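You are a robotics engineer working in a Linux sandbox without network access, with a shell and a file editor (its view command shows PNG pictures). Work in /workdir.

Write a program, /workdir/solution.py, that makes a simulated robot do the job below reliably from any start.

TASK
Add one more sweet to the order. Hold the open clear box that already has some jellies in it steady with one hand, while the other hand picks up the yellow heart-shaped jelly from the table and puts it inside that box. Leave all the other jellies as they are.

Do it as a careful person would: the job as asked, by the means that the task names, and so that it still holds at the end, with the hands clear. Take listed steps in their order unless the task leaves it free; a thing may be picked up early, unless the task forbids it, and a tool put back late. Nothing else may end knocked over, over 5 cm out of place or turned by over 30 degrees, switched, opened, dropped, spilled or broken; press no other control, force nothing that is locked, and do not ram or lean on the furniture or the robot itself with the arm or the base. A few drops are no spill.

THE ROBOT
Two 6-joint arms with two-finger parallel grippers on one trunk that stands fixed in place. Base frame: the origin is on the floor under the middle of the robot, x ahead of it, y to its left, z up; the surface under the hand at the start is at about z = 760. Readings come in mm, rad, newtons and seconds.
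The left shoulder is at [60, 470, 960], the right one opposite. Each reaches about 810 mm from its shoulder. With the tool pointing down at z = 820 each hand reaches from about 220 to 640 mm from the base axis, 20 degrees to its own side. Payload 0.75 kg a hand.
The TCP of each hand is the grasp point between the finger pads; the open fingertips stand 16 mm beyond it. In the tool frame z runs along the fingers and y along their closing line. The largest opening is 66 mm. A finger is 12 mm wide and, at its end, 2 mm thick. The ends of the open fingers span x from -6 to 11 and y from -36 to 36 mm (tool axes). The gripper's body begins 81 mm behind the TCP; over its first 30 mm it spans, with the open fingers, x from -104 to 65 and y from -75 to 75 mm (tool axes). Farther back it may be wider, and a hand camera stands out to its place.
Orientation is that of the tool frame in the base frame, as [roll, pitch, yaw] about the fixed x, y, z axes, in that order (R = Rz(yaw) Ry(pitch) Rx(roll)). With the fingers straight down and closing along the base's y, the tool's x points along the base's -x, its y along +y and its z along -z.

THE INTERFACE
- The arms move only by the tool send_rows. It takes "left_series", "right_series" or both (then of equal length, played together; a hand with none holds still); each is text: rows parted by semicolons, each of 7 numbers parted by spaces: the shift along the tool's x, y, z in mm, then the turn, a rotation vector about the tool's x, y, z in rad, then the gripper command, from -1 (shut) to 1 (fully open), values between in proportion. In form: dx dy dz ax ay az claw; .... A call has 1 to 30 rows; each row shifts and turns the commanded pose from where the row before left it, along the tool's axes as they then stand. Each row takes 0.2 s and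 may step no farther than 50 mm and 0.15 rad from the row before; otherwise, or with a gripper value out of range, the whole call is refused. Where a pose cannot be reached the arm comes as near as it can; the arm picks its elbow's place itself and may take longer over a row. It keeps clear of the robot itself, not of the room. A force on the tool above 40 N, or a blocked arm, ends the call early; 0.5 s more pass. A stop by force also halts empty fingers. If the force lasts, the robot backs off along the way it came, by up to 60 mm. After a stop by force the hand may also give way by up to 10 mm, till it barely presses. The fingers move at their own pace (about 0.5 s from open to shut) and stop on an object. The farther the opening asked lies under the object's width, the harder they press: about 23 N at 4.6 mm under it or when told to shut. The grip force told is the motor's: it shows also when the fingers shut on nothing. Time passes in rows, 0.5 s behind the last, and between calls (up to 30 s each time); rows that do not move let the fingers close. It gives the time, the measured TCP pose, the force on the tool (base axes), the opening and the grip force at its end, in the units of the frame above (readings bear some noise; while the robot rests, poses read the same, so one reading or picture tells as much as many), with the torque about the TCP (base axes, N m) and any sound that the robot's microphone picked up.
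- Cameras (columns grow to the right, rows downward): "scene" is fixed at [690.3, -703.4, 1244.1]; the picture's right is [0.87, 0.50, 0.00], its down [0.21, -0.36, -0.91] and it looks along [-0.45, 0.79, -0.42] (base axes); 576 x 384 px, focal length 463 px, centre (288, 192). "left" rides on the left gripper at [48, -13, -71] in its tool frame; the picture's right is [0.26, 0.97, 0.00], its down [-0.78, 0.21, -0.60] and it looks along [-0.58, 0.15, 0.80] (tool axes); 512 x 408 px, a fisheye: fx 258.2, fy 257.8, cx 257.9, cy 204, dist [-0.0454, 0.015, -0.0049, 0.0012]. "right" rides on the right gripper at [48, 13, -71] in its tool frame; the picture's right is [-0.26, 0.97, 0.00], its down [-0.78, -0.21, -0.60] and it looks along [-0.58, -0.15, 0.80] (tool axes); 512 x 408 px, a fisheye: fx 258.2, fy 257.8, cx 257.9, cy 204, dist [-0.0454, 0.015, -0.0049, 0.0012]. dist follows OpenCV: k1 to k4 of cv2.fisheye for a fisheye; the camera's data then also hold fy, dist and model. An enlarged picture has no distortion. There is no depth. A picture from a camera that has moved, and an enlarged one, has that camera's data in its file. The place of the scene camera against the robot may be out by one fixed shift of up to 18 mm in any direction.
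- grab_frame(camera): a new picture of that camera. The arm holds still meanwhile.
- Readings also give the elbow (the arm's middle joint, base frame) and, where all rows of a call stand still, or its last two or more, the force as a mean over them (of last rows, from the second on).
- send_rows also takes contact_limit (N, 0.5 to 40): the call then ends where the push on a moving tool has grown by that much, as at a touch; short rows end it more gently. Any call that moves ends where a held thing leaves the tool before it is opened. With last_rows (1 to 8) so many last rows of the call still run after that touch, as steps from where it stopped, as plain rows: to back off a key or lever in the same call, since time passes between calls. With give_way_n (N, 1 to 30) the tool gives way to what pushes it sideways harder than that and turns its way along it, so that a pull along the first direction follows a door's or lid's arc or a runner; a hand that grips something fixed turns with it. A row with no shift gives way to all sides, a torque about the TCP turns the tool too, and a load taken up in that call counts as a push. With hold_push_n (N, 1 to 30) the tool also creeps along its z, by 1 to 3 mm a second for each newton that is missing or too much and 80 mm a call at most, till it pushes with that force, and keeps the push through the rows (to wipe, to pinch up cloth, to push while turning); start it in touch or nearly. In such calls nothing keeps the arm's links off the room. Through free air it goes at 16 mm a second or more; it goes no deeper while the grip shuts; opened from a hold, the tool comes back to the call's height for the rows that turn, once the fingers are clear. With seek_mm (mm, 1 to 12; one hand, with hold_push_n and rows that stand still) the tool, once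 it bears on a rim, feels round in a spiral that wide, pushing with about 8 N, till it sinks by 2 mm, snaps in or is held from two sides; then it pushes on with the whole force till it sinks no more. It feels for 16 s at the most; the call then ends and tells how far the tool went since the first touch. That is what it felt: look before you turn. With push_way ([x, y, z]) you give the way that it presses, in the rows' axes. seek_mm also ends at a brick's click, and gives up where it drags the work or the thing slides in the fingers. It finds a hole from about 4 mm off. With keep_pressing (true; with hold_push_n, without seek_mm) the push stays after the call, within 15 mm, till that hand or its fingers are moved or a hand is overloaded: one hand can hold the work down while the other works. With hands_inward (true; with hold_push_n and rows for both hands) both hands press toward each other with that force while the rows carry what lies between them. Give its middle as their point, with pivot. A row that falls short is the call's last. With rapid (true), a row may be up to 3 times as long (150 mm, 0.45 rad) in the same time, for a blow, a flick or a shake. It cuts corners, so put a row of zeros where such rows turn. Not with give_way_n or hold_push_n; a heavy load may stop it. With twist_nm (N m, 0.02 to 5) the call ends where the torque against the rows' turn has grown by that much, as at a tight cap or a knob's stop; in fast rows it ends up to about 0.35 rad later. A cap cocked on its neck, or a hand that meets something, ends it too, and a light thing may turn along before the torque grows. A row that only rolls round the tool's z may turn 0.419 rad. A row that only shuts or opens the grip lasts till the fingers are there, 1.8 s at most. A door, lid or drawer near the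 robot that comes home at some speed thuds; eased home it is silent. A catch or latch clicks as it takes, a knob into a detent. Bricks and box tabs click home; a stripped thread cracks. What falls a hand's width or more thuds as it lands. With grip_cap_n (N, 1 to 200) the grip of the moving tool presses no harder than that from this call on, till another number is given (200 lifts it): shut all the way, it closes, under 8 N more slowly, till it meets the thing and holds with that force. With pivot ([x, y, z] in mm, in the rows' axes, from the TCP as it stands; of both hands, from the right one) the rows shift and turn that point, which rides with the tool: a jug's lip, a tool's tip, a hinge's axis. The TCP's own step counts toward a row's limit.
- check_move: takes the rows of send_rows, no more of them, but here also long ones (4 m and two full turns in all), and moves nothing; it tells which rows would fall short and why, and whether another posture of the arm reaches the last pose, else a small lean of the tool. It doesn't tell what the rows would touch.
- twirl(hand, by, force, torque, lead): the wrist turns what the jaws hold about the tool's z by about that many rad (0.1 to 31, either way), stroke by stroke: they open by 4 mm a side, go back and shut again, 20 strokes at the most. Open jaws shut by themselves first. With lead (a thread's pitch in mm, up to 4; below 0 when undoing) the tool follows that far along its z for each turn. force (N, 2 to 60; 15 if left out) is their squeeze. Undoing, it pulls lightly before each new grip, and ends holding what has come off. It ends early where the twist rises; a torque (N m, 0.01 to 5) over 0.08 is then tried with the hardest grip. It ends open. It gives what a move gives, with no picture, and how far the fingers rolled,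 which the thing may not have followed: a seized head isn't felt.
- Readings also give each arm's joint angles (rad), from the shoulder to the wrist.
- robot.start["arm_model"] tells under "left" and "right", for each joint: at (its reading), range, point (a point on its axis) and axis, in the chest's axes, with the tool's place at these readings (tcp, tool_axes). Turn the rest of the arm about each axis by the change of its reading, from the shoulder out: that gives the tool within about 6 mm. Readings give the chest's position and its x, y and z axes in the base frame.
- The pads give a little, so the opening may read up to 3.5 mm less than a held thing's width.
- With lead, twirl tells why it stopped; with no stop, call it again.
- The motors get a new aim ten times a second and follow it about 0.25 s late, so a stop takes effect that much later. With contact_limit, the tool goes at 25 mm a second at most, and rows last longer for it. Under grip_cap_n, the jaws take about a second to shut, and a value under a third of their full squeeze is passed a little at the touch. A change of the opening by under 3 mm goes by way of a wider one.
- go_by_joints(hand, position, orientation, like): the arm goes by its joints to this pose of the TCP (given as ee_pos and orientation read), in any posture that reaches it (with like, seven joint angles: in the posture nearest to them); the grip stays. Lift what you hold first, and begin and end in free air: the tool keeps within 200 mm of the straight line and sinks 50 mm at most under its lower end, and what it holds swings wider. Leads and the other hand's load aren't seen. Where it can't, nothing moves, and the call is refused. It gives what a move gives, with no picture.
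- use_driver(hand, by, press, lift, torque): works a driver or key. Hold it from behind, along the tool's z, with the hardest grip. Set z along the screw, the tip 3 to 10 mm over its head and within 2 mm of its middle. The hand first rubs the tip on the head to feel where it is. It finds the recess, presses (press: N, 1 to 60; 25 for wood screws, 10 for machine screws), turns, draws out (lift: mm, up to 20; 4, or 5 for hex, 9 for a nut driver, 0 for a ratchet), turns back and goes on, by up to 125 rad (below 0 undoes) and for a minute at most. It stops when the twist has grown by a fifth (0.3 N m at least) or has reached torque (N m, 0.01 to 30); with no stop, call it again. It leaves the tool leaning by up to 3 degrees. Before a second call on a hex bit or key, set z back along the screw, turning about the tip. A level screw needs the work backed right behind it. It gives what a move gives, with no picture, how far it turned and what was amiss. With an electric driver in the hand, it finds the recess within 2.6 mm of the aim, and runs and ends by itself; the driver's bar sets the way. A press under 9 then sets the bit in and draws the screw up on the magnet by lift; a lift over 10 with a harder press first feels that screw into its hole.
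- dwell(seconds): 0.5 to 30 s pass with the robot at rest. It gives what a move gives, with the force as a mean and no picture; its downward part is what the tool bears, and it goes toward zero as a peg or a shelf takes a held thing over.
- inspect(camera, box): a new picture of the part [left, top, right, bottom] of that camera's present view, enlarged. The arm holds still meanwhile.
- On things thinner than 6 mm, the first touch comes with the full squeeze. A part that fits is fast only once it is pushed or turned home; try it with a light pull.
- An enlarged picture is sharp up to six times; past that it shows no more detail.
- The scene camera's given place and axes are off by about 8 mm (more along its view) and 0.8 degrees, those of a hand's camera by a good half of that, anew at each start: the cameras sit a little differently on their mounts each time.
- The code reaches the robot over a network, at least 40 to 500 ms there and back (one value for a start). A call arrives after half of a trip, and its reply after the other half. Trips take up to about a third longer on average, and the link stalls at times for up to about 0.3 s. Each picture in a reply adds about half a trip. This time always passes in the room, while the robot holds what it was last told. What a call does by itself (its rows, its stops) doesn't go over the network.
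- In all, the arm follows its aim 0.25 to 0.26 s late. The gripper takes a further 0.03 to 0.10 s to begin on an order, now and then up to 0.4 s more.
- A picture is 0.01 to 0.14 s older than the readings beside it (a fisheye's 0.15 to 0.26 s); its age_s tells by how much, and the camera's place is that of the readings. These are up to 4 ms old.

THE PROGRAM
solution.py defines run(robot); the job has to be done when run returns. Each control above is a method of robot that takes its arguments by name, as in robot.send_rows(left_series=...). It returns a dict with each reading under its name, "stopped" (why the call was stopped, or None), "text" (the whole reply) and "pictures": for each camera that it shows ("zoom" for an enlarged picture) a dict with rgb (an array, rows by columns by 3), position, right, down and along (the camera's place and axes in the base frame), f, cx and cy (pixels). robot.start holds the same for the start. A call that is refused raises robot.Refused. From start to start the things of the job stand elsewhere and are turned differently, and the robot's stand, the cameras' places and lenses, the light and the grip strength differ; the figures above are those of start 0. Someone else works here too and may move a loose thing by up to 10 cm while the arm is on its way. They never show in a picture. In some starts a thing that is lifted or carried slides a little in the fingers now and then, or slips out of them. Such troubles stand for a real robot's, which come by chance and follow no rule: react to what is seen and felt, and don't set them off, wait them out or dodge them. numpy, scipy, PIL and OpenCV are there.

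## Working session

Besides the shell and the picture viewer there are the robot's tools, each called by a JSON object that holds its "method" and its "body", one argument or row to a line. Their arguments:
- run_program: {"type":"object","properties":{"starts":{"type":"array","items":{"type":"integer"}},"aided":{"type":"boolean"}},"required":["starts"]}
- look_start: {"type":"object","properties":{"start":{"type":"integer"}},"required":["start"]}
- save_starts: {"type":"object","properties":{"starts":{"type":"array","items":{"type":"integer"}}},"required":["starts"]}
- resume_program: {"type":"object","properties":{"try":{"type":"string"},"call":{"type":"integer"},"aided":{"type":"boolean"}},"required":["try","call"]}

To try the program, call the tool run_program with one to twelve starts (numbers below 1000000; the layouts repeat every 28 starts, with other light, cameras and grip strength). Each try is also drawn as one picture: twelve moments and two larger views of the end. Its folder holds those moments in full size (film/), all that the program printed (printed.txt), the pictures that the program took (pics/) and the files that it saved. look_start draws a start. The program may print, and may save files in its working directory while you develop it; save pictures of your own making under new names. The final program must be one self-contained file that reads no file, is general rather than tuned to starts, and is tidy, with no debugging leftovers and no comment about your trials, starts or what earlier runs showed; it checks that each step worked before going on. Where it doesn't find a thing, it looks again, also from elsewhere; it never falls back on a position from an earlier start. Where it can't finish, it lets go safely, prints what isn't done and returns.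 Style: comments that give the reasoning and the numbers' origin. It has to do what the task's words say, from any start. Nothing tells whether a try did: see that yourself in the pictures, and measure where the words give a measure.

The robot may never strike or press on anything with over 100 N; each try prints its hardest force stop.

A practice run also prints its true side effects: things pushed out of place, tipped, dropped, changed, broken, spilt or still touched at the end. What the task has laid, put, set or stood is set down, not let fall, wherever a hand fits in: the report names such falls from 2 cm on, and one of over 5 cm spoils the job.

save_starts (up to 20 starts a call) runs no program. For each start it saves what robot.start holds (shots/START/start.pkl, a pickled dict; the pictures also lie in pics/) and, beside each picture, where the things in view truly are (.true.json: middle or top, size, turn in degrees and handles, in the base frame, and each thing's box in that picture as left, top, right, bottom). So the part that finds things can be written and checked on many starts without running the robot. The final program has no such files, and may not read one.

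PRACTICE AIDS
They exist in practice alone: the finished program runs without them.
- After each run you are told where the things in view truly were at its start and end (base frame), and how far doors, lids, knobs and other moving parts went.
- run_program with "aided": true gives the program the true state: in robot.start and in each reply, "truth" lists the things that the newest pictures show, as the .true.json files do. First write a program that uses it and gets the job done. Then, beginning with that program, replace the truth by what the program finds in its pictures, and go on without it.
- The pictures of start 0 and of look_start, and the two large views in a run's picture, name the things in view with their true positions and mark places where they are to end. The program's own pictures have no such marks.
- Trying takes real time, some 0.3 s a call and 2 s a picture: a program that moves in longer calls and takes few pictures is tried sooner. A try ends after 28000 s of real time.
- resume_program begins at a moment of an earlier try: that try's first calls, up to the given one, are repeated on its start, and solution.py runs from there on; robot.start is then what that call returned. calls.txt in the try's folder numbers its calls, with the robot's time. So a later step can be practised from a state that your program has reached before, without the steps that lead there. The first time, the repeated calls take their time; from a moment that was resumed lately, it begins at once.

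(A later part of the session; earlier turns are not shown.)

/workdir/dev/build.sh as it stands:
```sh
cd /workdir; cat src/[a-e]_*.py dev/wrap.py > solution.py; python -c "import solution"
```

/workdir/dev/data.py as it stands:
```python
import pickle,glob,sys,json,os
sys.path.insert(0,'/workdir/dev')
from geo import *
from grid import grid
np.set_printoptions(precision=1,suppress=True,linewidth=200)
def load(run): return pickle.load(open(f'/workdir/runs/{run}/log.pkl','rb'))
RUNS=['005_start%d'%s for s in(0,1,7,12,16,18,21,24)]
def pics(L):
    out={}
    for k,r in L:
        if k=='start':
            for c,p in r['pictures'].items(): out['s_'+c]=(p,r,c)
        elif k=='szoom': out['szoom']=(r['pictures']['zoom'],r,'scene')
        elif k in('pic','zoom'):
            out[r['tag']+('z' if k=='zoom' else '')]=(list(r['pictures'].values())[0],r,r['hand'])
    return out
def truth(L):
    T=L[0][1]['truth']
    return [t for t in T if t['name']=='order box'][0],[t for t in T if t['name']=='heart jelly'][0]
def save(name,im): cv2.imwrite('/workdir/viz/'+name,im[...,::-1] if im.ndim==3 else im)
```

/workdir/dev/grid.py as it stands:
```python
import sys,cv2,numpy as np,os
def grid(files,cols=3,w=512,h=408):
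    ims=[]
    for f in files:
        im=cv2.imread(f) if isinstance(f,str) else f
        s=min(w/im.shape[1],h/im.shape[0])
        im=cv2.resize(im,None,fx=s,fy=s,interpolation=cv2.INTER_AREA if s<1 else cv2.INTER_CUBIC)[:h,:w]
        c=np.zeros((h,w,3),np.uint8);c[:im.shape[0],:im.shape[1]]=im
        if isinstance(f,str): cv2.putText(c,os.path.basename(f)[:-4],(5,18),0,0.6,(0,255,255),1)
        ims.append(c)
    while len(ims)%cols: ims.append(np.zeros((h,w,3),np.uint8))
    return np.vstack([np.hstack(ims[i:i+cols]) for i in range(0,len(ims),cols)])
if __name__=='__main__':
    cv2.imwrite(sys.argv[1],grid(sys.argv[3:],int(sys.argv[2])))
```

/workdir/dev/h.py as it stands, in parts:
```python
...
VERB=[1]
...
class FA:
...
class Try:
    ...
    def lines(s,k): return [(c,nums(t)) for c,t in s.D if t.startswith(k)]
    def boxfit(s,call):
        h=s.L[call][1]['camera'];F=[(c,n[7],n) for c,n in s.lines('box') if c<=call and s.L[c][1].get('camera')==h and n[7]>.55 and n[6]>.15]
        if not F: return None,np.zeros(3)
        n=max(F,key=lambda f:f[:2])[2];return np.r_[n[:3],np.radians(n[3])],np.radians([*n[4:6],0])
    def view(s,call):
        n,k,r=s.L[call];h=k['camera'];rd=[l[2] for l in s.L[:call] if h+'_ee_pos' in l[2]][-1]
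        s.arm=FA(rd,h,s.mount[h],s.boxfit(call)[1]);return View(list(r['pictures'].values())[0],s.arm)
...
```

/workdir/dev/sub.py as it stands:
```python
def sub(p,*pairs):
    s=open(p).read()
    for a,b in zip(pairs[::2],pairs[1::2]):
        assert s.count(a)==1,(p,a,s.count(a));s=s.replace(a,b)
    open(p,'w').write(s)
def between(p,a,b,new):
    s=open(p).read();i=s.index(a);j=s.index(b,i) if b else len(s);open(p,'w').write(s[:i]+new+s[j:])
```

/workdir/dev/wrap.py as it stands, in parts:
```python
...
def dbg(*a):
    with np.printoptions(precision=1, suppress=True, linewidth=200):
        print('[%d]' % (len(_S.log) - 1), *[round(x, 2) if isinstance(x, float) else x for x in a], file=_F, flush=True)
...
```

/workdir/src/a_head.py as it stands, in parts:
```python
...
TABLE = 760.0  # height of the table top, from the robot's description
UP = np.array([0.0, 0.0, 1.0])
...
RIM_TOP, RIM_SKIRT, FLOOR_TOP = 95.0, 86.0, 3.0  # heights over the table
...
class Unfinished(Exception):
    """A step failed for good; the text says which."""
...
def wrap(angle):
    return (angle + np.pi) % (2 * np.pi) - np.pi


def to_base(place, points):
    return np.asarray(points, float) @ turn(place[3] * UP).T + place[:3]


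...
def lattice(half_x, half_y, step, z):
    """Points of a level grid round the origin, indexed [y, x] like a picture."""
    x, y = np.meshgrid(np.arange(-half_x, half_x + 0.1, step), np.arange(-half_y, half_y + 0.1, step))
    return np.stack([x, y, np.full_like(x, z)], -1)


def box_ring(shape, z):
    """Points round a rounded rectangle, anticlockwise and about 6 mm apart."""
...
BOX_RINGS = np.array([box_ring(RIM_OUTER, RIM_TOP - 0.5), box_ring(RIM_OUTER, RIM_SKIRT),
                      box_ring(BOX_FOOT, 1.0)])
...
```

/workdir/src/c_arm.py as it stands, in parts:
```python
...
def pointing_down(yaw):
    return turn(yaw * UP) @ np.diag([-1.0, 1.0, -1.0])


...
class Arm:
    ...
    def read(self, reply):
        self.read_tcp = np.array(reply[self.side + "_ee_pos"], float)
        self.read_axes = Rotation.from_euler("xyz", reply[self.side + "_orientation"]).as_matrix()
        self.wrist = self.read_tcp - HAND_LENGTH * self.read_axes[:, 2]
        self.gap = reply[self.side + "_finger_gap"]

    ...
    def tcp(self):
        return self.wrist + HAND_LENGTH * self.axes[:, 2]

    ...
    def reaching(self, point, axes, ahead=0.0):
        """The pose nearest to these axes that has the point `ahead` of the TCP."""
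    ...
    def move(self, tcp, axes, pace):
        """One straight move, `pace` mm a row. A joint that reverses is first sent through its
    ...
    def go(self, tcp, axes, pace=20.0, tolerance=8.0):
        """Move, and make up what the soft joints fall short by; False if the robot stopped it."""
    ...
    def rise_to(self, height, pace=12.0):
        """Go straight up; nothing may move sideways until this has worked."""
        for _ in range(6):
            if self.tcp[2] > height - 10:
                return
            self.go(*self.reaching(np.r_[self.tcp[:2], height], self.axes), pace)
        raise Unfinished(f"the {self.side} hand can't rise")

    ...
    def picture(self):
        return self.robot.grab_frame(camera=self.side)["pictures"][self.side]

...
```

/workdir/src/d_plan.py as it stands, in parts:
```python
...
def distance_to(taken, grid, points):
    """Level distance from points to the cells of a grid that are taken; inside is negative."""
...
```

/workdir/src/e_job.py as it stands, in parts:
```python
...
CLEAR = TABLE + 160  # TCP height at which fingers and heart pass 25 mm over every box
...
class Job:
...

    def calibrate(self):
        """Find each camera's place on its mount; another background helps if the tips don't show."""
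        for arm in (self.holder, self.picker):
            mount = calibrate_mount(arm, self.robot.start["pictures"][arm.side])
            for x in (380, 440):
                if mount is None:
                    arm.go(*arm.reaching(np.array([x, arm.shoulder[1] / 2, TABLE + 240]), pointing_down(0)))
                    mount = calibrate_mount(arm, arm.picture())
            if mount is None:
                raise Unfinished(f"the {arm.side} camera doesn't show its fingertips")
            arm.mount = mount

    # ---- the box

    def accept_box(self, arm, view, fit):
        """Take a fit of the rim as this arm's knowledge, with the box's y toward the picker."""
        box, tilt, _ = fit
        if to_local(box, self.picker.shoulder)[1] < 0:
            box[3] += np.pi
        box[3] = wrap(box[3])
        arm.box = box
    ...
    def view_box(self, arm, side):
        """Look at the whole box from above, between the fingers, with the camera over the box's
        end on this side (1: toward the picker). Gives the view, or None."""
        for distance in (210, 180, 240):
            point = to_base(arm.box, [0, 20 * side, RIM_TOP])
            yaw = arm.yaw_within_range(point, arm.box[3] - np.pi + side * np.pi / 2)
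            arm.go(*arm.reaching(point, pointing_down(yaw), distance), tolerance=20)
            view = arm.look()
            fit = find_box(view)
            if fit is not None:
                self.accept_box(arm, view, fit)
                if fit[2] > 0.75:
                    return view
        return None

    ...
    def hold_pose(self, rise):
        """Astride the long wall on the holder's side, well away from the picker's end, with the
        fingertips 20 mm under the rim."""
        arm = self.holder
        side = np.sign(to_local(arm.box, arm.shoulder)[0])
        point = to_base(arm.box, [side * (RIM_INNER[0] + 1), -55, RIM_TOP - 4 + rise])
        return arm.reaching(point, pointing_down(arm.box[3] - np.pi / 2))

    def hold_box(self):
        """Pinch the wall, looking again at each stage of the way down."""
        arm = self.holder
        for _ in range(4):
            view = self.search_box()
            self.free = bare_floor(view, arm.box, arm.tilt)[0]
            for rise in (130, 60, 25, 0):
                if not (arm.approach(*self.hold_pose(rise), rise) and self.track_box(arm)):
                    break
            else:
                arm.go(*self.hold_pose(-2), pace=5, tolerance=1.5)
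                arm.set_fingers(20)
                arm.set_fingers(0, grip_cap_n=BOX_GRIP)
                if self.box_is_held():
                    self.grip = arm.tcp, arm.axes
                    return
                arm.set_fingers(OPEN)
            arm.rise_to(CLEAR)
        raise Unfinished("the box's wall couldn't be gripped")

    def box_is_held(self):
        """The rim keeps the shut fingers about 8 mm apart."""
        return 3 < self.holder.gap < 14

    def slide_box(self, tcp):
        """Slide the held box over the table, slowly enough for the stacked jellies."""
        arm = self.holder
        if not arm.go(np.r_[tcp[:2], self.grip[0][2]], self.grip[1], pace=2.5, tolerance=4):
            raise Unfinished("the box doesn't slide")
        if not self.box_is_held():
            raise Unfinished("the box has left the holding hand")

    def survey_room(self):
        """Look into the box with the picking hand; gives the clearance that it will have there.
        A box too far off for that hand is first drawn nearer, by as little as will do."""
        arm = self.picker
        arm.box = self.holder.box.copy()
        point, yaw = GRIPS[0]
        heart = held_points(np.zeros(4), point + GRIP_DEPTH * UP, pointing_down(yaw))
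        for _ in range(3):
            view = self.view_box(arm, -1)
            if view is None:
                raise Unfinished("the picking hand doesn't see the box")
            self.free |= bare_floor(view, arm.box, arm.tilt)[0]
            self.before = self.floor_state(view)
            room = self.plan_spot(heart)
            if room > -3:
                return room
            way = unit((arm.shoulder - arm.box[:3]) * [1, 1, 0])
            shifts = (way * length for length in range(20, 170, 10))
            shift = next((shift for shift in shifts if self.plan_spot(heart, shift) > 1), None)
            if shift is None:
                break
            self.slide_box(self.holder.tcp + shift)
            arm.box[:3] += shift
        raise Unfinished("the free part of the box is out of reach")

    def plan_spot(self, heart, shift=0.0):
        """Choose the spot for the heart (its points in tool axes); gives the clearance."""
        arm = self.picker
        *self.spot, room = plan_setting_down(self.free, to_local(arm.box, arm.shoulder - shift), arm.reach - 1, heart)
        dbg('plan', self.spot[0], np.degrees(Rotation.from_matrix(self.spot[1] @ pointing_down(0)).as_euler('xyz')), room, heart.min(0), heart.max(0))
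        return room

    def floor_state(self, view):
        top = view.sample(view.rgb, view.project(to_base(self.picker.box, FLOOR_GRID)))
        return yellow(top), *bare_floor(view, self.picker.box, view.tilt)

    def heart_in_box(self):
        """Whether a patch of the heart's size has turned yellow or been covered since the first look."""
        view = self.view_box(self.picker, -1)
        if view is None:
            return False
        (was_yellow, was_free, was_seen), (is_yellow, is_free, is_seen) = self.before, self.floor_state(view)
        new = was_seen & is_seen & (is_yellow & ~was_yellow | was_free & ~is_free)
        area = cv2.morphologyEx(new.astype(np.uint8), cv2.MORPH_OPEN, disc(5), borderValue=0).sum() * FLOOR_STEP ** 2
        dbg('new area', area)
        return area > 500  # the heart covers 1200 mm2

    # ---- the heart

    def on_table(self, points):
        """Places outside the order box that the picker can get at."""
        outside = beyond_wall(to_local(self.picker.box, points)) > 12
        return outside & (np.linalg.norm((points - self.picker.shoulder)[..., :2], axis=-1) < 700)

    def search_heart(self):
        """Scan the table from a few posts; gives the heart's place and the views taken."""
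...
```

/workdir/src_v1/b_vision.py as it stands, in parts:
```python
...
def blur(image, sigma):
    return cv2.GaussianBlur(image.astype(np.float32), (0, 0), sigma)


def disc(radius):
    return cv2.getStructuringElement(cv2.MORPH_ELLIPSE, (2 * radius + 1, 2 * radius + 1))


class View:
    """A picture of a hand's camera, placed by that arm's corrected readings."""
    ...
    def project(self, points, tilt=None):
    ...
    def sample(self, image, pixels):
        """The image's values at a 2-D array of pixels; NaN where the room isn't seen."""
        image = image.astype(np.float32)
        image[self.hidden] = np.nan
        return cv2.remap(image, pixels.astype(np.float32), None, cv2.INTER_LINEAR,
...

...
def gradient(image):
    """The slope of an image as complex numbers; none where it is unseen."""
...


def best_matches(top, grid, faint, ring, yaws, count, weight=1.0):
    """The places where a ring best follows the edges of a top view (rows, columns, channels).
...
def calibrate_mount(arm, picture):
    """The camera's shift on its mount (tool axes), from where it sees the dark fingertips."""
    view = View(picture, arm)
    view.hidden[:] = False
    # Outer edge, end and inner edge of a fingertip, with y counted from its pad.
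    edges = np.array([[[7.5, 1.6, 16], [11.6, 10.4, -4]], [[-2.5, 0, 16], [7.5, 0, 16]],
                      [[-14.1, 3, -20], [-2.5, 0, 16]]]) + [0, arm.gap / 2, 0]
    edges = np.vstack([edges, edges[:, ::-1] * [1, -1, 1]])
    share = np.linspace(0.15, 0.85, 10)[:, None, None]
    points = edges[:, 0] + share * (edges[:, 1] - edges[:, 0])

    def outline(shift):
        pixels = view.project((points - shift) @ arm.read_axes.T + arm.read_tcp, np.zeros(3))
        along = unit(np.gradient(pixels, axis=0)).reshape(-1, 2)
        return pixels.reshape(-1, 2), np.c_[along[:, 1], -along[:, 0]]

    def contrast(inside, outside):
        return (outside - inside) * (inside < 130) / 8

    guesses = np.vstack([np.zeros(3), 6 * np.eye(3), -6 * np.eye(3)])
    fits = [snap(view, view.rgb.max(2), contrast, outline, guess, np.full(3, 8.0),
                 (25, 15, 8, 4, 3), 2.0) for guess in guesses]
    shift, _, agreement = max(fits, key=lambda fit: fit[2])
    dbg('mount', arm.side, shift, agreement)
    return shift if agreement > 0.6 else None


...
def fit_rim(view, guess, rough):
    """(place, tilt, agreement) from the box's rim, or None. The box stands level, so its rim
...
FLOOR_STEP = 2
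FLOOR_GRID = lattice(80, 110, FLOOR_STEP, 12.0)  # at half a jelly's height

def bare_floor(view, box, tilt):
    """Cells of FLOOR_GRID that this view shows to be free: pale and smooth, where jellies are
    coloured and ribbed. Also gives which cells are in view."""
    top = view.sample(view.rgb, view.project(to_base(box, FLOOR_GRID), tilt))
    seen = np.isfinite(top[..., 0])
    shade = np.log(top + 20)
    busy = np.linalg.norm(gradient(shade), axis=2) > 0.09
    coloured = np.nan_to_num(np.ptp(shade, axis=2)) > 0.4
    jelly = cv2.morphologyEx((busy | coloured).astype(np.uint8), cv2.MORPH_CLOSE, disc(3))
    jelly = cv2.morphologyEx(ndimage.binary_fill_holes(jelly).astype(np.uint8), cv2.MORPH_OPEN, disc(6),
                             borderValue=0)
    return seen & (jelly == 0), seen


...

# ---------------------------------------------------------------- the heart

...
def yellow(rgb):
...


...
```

View /workdir/viz/a.png

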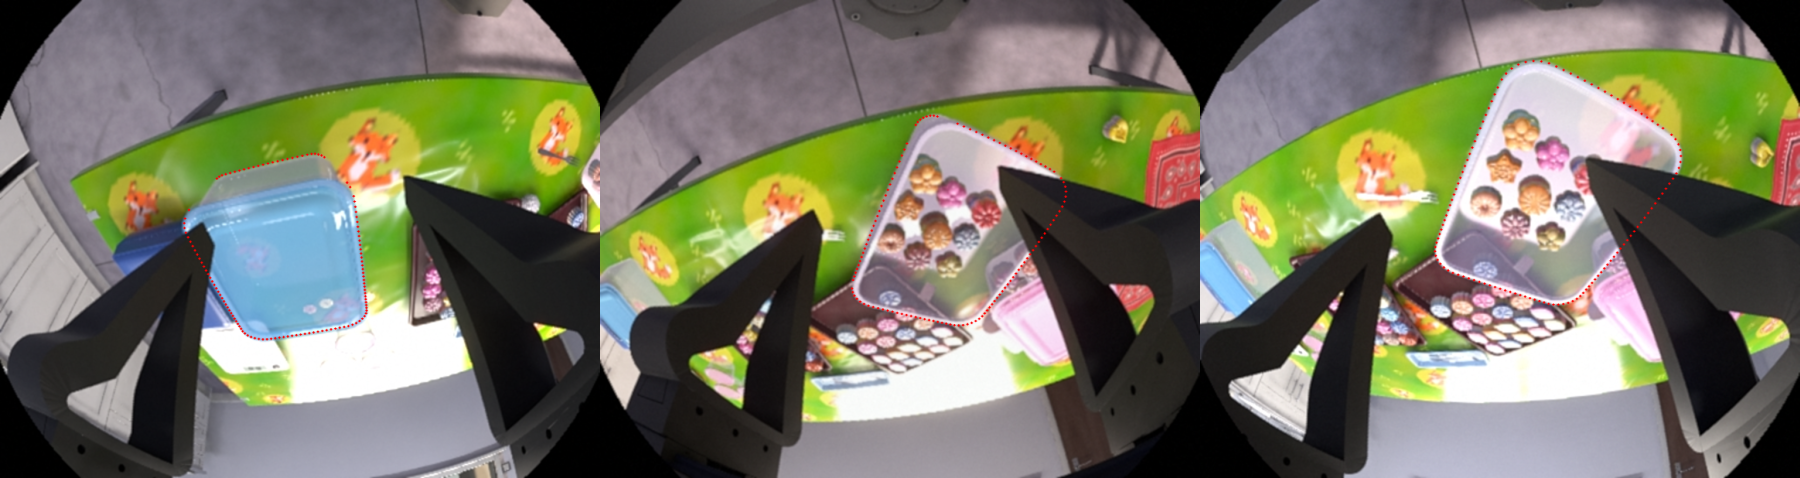

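```bash
cd /workdir && cat > /tmp/g.py <<'E'
exec(open('/workdir/dev/h.py').read())
np.set_printoptions(precision=2,suppress=True,linewidth=200);VERB[0]=0
S=sorted(int(os.path.basename(d)) for d in glob.glob('/workdir/shots/*'))
P={h:[] for h in('left','right')}
def stats(v,box,tilt):
    top=v.sample(v.rgb,v.project(to_base(box,FLOOR_GRID),tilt));seen=np.isfinite(top[...,0]);sh=np.log(top+20)
    q=v.project(to_base(box,FLOOR_GRID),tilt);m=np.zeros(v.hidden.shape,np.uint8);cv2.fillPoly(m,[v.project(to_base(box,box_ring((80,110,30),95)),tilt).astype(np.int32)],1)
    thr=v.sample(m,q)>.5
    g=np.linalg.norm(gradient(sh),axis=2);ch=np.linalg.norm(gradient(sh-sh.mean(2,keepdims=True)),axis=2)
    return np.array([(g>.09)[seen].mean(),(ch>.025)[seen].mean(),thr.mean(),(ch>.025)[thr].mean(),(np.ptp(sh,axis=2)<.2)[seen].mean(),(top[...,0]>1.15*top[...,2])[thr].mean()])
for s in S:
    st=pickle.load(open(f'/workdir/shots/{s}/start.pkl','rb'))
    for h in P:P[h].append([*st[h+'_ee_pos'],*np.degrees(wrap(np.array(st[h+'_orientation'])-[np.pi,0,np.pi]))])
    if s in(0,4,7,9,31,109,119,103,25):
      T=sum([json.load(open(f))['things'] for f in glob.glob(f'/workdir/shots/{s}/pics/*.true.json')],[]);b=[t for t in T if t['name']=='order box'][0]
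      for h in P:
        a=FA(st,h);v=View(st['pictures'][h],a)
        for nm,g in(('open',[*b['centre'][:2],760,.96]),('pink',[b['centre'][0]+189,b['centre'][1]+171,770,2.04]),('blue',[532,-778,760,1.52])):
            f=fit_rim(v,np.array(g),True)
            if f:print(s,h,nm,round(f[2],2),stats(v,f[0],f[1]))
for h in P:a=np.array(P[h]);print(h,a.min(0),a.max(0),np.sort(a[:,1]).round()[::6])
print(np.sort(np.linalg.norm(np.array(P['left'])[:,:2]-np.array(P['right'])[:,:2],axis=1))[:5])
for d in sorted(glob.glob('runs/01[13]_*')):
    T=Try(os.path.basename(d));o=[]
    for c in [c for c,_ in T.lines('free')][1:]:
        o+=[max(n[7] for cc,n in T.lines('box') if cc==c),stats(T.view(c),*T.boxfit(c))[[1,5]]]
    print(T.name,*o)
E
OMP_NUM_THREADS=1 python /tmp/g.py
```

```text
0 right open 0.94 [0.48 0.38 0.97 0.39 0.68 0.4 ]
0 right blue 0.56 [0.09 0.08 0.05 0.08 0.85 0.  ]
4 left pink 0.59 [0.08 0.09 0.53 0.   0.2  0.  ]
4 right open 0.77 [0.47 0.45 0.86 0.49 0.65 0.45]
4 right pink 0.66 [0.12 0.1  0.39 0.   0.22 0.  ]
7 left open 0.89 [0.4  0.47 0.49 0.56 0.58 0.67]
7 left pink 0.76 [0.08 0.16 0.62 0.06 0.17 0.18]
7 right open 0.89 [0.44 0.48 0.67 0.5  0.68 0.44]
9 right open 0.94 [0.41 0.4  0.92 0.42 0.66 0.41]
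25 right open 0.66 [0.6  0.48 0.76 0.53 0.59 0.54]
31 right open 0.88 [0.41 0.4  0.78 0.45 0.66 0.45]
103 right open 0.93 [0.42 0.41 0.84 0.44 0.65 0.42]
109 right blue 0.61 [0.05 0.11 0.8  0.06 0.14 0.  ]
119 left pink 0.55 [0.09 0.23 0.53 0.15 0.32 0.  ]
119 right open 0.84 [0.26 0.36 0.79 0.36 0.85 0.23]
left [ 258.8    41.9  1039.     -0.78   -0.52   -0.09] [ 378.8   231.5  1115.6    -0.38   -0.29    0.09] [ 42.  77.  86.  91.  97. 105. 111. 125. 130. 139. 156. 162. 167. 176. 204.]
right [ 260.3  -719.8  1039.5    -1.41   -1.49   -0.09] [ 413.5   -79.2  1142.3     0.72   -0.11    0.21] [-720. -238. -208. -197. -174. -158. -146. -143. -133. -120. -114. -110. -101.  -96.  -88.]
[205.82 206.9  208.06 210.6  216.84]
011_start10 1.0 [0.37 0.27] 0.84 [0.4  0.38] 0.86 [0.47 0.43]
011_start11 0.99 [0.44 0.32] 0.81 [0.47 0.34] 0.83 [0.52 0.37]
011_start12 0.97 [0.41 0.26] 0.79 [0.43 0.29] 0.77 [0.44 0.31]
011_start13 0.97 [0.44 0.52] 0.83 [0.41 0.37] 0.82 [0.45 0.41]
011_start14 0.97 [0.45 0.46] 0.82 [0.43 0.42] 0.83 [0.47 0.46]
011_start15 0.99 [0.43 0.32] 0.8 [0.45 0.37] 0.77 [0.51 0.41]
011_start16 0.95 [0.39 0.29] 0.81 [0.4  0.32] 0.84 [0.45 0.34]
011_start2 0.97 [0.41 0.35] 0.77 [0.46 0.35] 0.81 [0.49 0.36]
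011_start4 0.99 [0.42 0.34] 0.81 [0.42 0.39] 0.81 [0.47 0.42]
011_start5 0.99 [0.45 0.3 ] 0.82 [0.43 0.35] 0.81 [0.48 0.38]
011_start6 0.97 [0.42 0.22] 0.82 [0.41 0.27] 0.84 [0.48 0.3 ]
011_start8 0.97 [0.42 0.37] 0.79 [0.45 0.31] 0.81 [0.5  0.36]
013_start11 0.98 [0.45 0.32] 0.81 [0.47 0.34] 0.84 [0.51 0.38]
013_start15 0.99 [0.42 0.32] 0.81 [0.45 0.37] 0.78 [0.5  0.41]
013_start21 0.98 [0.38 0.34] 0.87 [0.46 0.35] 0.83 [0.47 0.34] 0.83 [0.49 0.36]
013_start28 0.97 [0.43 0.53] 0.79 [0.45 0.51] 0.83 [0.49 0.52]
013_start29 0.98 [0.43 0.34] 0.79 [0.39 0.36] 0.81 [0.45 0.4 ]
013_start30 0.97 [0.41 0.3 ] 0.79 [0.43 0.38] 0.85 [0.47 0.39]
013_start31 0.99 [0.4  0.31] 0.81 [0.39 0.27] 0.82 [0.44 0.32]
013_start5 0.96 [0.45 0.3 ] 0.82 [0.43 0.34] 0.81 [0.46 0.38]
```

```bash
cd /workdir && cat > /tmp/g.py <<'E'
exec(open('/workdir/dev/h.py').read())
np.set_printoptions(precision=1,suppress=True,linewidth=200);VERB[0]=0
D={}
for d in sorted(glob.glob('runs/01[13]_*')):
    T=Try(os.path.basename(d))
    for c in [c for c,_ in T.lines('free')][1:3]:
        v=T.view(c);box,tilt=T.boxfit(c);q=v.project(to_base(box,FLOOR_GRID),tilt)
        r,g,bl=np.moveaxis(v.lens['rgb'].astype(float),2,0);G=np.median(g[(g>1.15*r)&(g>1.6*bl)&(g>30)])
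        for lev in (0,90,130,220,250,280):
            D[T.name,c,lev]=v.sample(blur(np.clip(v.lens['rgb']*(lev/G if lev else 1),0,255),.8),q)
pickle.dump(D,open('/tmp/D.pkl','wb'))
E
python /tmp/g.py; cat > /tmp/g2.py <<'E'
exec(open('/workdir/dev/h.py').read())
np.set_printoptions(precision=1,suppress=True,linewidth=200)
D=pickle.load(open('/tmp/D.pkl','rb'))
J=np.array([[-52,41],[-5,26],[45,25],[-50,-14],[-3,-29],[49,-30],[-52,-70],[-3,-84],[49,-85]])
P=np.array([[u,v,0] for u,v in((-35,70),(0,55),(15,55),(40,58))],float);P2=np.array([[30,80,0],[50,75,0],[-10,90,0],[55,90,0]],float)
tr=np.linalg.norm(P[:,None,:2]-J,axis=2).min(1)-20.5
def bf(top,a,b,c,cl=3,op=6,cl2=0):
    seen=np.isfinite(top[...,0]);sh=np.log(top+20)
    m=(np.linalg.norm(gradient(sh),axis=2)>a)|(np.nan_to_num(np.ptp(sh,axis=2))>b)|(np.linalg.norm(gradient(sh-sh.mean(2,keepdims=True)),axis=2)>c)
    j=cv2.morphologyEx(m.astype(np.uint8),cv2.MORPH_CLOSE,disc(cl))
    j=cv2.morphologyEx(ndimage.binary_fill_holes(j).astype(np.uint8),cv2.MORPH_OPEN,disc(op),borderValue=0)
    return seen&(j==0),j
for par in [(.09,.4,9),(.09,.4,.03),(9,.4,.03),(9,9,.03),(9,9,.025),(9,9,.035,2),(9,9,.03,2),(9,9,.025,2),(9,9,.025,2,7),(9,9,.02,2,7),(.15,.5,.03,2)]:
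    print(par)
    for lev in (0,90,250,280):
        E=[]
        for k,top in D.items():
            if k[2]!=lev:continue
            f,j=bf(top,*par);E.append([*(distance_to(j>0,FLOOR_GRID,P)-tr),distance_to(j>0,FLOOR_GRID,P2).min(),distance_to(j>0,FLOOR_GRID,np.c_[J,J[:,0]]).max()])
        E=np.array(E);print('  | %d: %.0f %.0f %.0f fox %d miss %d'%(lev,E[:,:4].min(),np.median(E[:,:4]),E[:,:4].max(),(E[:,4]<8).sum(),(E[:,5]>0).sum()),end='')
    print()
E
python /tmp/g2.py
```

```text
(0.09, 0.4, 9)
  | 0: -5 -2 -0 fox 0 miss 1  | 90: -5 -2 1 fox 0 miss 3  | 250: -5 -1 20 fox 0 miss 23  | 280: -3 0 54 fox 0 miss 38
(0.09, 0.4, 0.03)
  | 0: -9 -2 -0 fox 19 miss 1  | 90: -8 -2 1 fox 18 miss 2  | 250: -5 -1 2 fox 0 miss 15  | 280: -4 -1 22 fox 0 miss 30
(9, 0.4, 0.03)
  | 0: -9 -2 1 fox 18 miss 32  | 90: -8 -1 1 fox 16 miss 36  | 250: -5 -1 4 fox 0 miss 27  | 280: -4 -0 22 fox 0 miss 35
(9, 9, 0.03)
  | 0: -9 -2 1 fox 18 miss 32  | 90: -8 -1 1 fox 16 miss 36  | 250: -5 -1 4 fox 0 miss 27  | 280: -4 -0 22 fox 0 miss 35
(9, 9, 0.025)
  | 0: -12 -2 1 fox 20 miss 21  | 90: -11 -2 1 fox 20 miss 28  | 250: -6 -1 2 fox 1 miss 24  | 280: -4 -1 22 fox 0 miss 32
(9, 9, 0.035, 2)
  | 0: -4 -1 1 fox 0 miss 39  | 90: -4 -1 1 fox 0 miss 40  | 250: -5 -0 4 fox 0 miss 37  | 280: -4 -0 23 fox 0 miss 40
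(9, 9, 0.03, 2)
  | 0: -8 -2 1 fox 3 miss 35  | 90: -4 -1 1 fox 0 miss 38  | 250: -5 -1 4 fox 0 miss 35  | 280: -4 -0 23 fox 0 miss 39
(9, 9, 0.025, 2)
  | 0: -10 -2 1 fox 11 miss 29  | 90: -9 -2 1 fox 5 miss 32  | 250: -5 -1 3 fox 1 miss 29  | 280: -4 -1 23 fox 0 miss 35
(9, 9, 0.025, 2, 7)
  | 0: -10 -2 1 fox 10 miss 29  | 90: -9 -2 1 fox 5 miss 32  | 250: -4 -1 3 fox 1 miss 33  | 280: -4 -1 24 fox 0 miss 36
(9, 9, 0.02, 2, 7)
  | 0: -12 -2 1 fox 21 miss 8  | 90: -12 -2 1 fox 18 miss 16  | 250: -10 -1 1 fox 1 miss 22  | 280: -4 -1 23 fox 0 miss 31
(0.15, 0.5, 0.03, 2)
  | 0: -8 -2 1 fox 3 miss 13  | 90: -5 -2 1 fox 0 miss 22  | 250: -5 -1 4 fox 0 miss 31  | 280: -4 -0 23 fox 0 miss 37
```

```bash
cd /workdir && sed -i 's/^for par in .*/for par in [(.09,.4,.035,2),(.09,.4,.04,2),(.09,.4,.04,3),(.09,.4,.045,3),(.09,.35,.04,2),(.09,.3,.04,2),(.08,.4,.04,2),(.07,.4,.04,2),(.09,.4,.04,2,5)]:/' /tmp/g2.py && python /tmp/g2.py
```

```text
(0.09, 0.4, 0.035, 2)
  | 0: -5 -2 1 fox 6 miss 2  | 90: -5 -2 1 fox 3 miss 2  | 250: -5 -1 2 fox 0 miss 24  | 280: -4 -0 23 fox 0 miss 36
(0.09, 0.4, 0.04, 2)
  | 0: -5 -2 1 fox 1 miss 2  | 90: -5 -2 1 fox 0 miss 2  | 250: -5 -1 2 fox 0 miss 26  | 280: -3 -0 23 fox 0 miss 38
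(0.09, 0.4, 0.04, 3)
  | 0: -5 -2 -0 fox 9 miss 1  | 90: -5 -2 1 fox 5 miss 2  | 250: -5 -1 2 fox 0 miss 20  | 280: -3 -0 22 fox 0 miss 35
(0.09, 0.4, 0.045, 3)
  | 0: -5 -2 -0 fox 3 miss 1  | 90: -5 -2 1 fox 0 miss 2  | 250: -5 -1 2 fox 0 miss 22  | 280: -3 -0 22 fox 0 miss 35
(0.09, 0.35, 0.04, 2)
  | 0: -5 -2 1 fox 1 miss 2  | 90: -5 -2 1 fox 0 miss 2  | 250: -5 -1 2 fox 0 miss 26  | 280: -3 -0 23 fox 0 miss 38
(0.09, 0.3, 0.04, 2)
  | 0: -5 -2 1 fox 1 miss 2  | 90: -5 -2 1 fox 0 miss 2  | 250: -5 -1 2 fox 0 miss 26  | 280: -3 -0 23 fox 0 miss 38
(0.08, 0.4, 0.04, 2)
  | 0: -5 -2 -0 fox 1 miss 0  | 90: -5 -2 -0 fox 0 miss 2  | 250: -5 -1 2 fox 0 miss 23  | 280: -3 -0 23 fox 0 miss 38
(0.07, 0.4, 0.04, 2)
  | 0: -6 -2 -0 fox 2 miss 0  | 90: -5 -2 -0 fox 0 miss 0  | 250: -5 -2 1 fox 0 miss 21  | 280: -4 -1 23 fox 0 miss 36
(0.09, 0.4, 0.04, 2, 5)
  | 0: -5 -2 1 fox 1 miss 2  | 90: -5 -2 1 fox 0 miss 2  | 250: -5 -1 1 fox 0 miss 26  | 280: -3 -0 20 fox 0 miss 38
```

```bash
cd /workdir && python - <<'E'
exec(open('dev/sub.py').read())
between('src/b_vision.py','def bare_floor','# ---------------------------------------------------------------- the heart','''def floor_picture(view, box, tilt=None):
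    """The colours at the cells of FLOOR_GRID."""
    return view.sample(view.rgb, view.project(to_base(box, FLOOR_GRID), tilt))


def hue_slope(top):
    """How fast the colour changes, whatever the brightness."""
    shade = np.log(top + 20)
    return np.linalg.norm(gradient(shade - shade.mean(2, keepdims=True)), axis=2)


def patches(mask, radius):
    """What is left of a mask without the parts too thin for a disc of this radius."""
    return cv2.morphologyEx(mask.astype(np.uint8), cv2.MORPH_OPEN, disc(radius), borderValue=0) > 0


def bare_floor(top):
    """The free cells between the picker's end of the box and the first jellies. The floor is
    pale and smooth, where jellies are coloured, ribbed and over 24 mm wide."""
    shade = np.log(top + 20)
    marks = (np.linalg.norm(gradient(shade), axis=2) > 0.08) | (hue_slope(top) > 0.04)
    marks |= np.ptp(shade, axis=2) > 0.4
    marks = ndimage.binary_fill_holes(cv2.morphologyEx(marks.astype(np.uint8), cv2.MORPH_CLOSE, disc(2)))
    free = np.isfinite(top[..., 0]) & ~patches(marks, 6)
    return np.minimum.accumulate(free[::-1])[::-1]


def find_box(view, expected=None):
    """Search a view for the open box; with an expected place, only near it and so turned."""
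    grid = lattice(400, 500, 4, 0.0) + [*view.origin[:2], TABLE + RIM_TOP]
    yaws, allowed = np.radians(np.arange(0, 180, 5)), abs(grid[..., 1]) < 400  # between the arms
    if expected is not None:
        yaws = expected[3] + np.radians(np.arange(-20, 21, 5))
        allowed = np.linalg.norm(grid[..., :2] - expected[:2], axis=2) < 100
    top = view.sample(view.rgb, view.project(grid))
    fits = [fit_rim(view, guess, rough=True)
            for guess in best_matches(top[..., 2:], grid, 10, BOX_RINGS[0], yaws, 5, allowed)]
    for box, tilt, agreement in sorted(filter(None, fits), key=lambda fit: -fit[2]):
        # Jellies mottle some 0.4 of the open box's floor; a lid of one colour leaves under 0.25.
        floor = floor_picture(view, box, tilt)
        dbg('free', box[:3], (hue_slope(floor) > 0.025).sum() / np.isfinite(floor[..., 0]).sum())
        if (hue_slope(floor) > 0.025).sum() > 0.28 * np.isfinite(floor[..., 0]).sum():
            return box, tilt, agreement
    return None


''')
sub('src/b_vision.py','''    return shift if agreement > 0.6 else None''','''    return shift, agreement''',
'''"""The camera's shift on its mount (tool axes), from where it sees the dark fingertips."""''','''"""(shift, agreement): the camera's shift on its mount, from where it sees the dark fingertips."""''')
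between('src/e_job.py','    def calibrate','    # ---- the box','''    def calibrate(self):
        """Find each camera's place on its mount; another background helps if the tips show badly."""
        for arm in (self.picker, self.holder):
            fits = [calibrate_mount(arm, self.robot.start["pictures"][arm.side])]
            for x, yaw in ((400, 0.0), (330, 0.0), (420, 0.8), (420, -0.8)):
                if fits[-1][1] < 0.85:
                    arm.rise_to(CLEAR)
                    arm.go(*arm.reaching(np.array([x, arm.shoulder[1] / 2, TABLE + 240]), pointing_down(yaw)))
                    fits.append(calibrate_mount(arm, arm.picture()))
            arm.mount, agreement = max(fits, key=lambda fit: fit[1])
            if agreement < 0.6:
                raise Unfinished(f"the {arm.side} camera doesn't show its fingertips")

''')
sub('src/e_job.py','''            fit = find_box(view)
            if fit is not None:
                self.accept_box(arm, view, fit)
                if fit[2] > 0.75:
''','''            fit = find_box(view, arm.box)
            if fit is not None:
                self.accept_box(arm, view, fit)
                if fit[2] > 0.68:
''','''bare_floor(view, arm.box, arm.tilt)[0]
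            for rise in (130, 60, 25, 0):''','''bare_floor(floor_picture(view, arm.box))
            for rise in (130, 65, 30, 0):''','''                arm.go(*self.hold_pose(-2), pace=5, tolerance=1.5)
''','','''                    self.grip = arm.tcp, arm.axes
''','''                    self.grip = arm.tcp, arm.axes
                    self.bear_down()
''','''            self.free |= bare_floor(view, arm.box, arm.tilt)[0]
            self.before = self.floor_state(view)
''','''            self.before = floor_picture(view, arm.box)
            self.free |= bare_floor(self.before)
''','if room > -3:','if room > -2:','self.plan_spot(heart, shift) > 1','self.plan_spot(heart, shift) > 0')
between('src/e_job.py','    def slide_box','    def survey_room','''    def bear_down(self):
        """A soft arm creeps on the way it last went, so end by easing the box onto the table."""
        self.holder.move(self.holder.tcp - 2 * UP, self.holder.axes, pace=1)

    def slide_box(self, tcp):
        """Slide the held box over the table at 40 mm/s; slower, it judders and the jellies creep."""
        if not self.holder.go(np.r_[tcp[:2], self.grip[0][2]], self.grip[1], pace=8):
            raise Unfinished("the box doesn't slide")
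        self.bear_down()
        if not self.box_is_held():
            raise Unfinished("the box has left the holding hand")

''')
between('src/e_job.py','    def floor_state','    # ---- the heart','''    def heart_in_box(self):
        """Whether a patch of the heart's size has turned yellow or been covered since the survey."""
        view = self.view_box(self.picker, -1)
        if view is None:
            raise Unfinished("the picking hand doesn't see the box")
        now = floor_picture(view, self.picker.box)
        seen = np.isfinite((now + self.before)[..., 0]).all(0)
        new = yellow(now) & ~yellow(self.before) | self.free & ~bare_floor(now)
        dbg('new area', patches(new & seen, 5).sum() * FLOOR_STEP ** 2)
        return patches(new & seen, 5).sum() * FLOOR_STEP ** 2 > 500  # the heart covers 1200 mm2

''')
E
sh dev/build.sh
```

```text
(no output)
```

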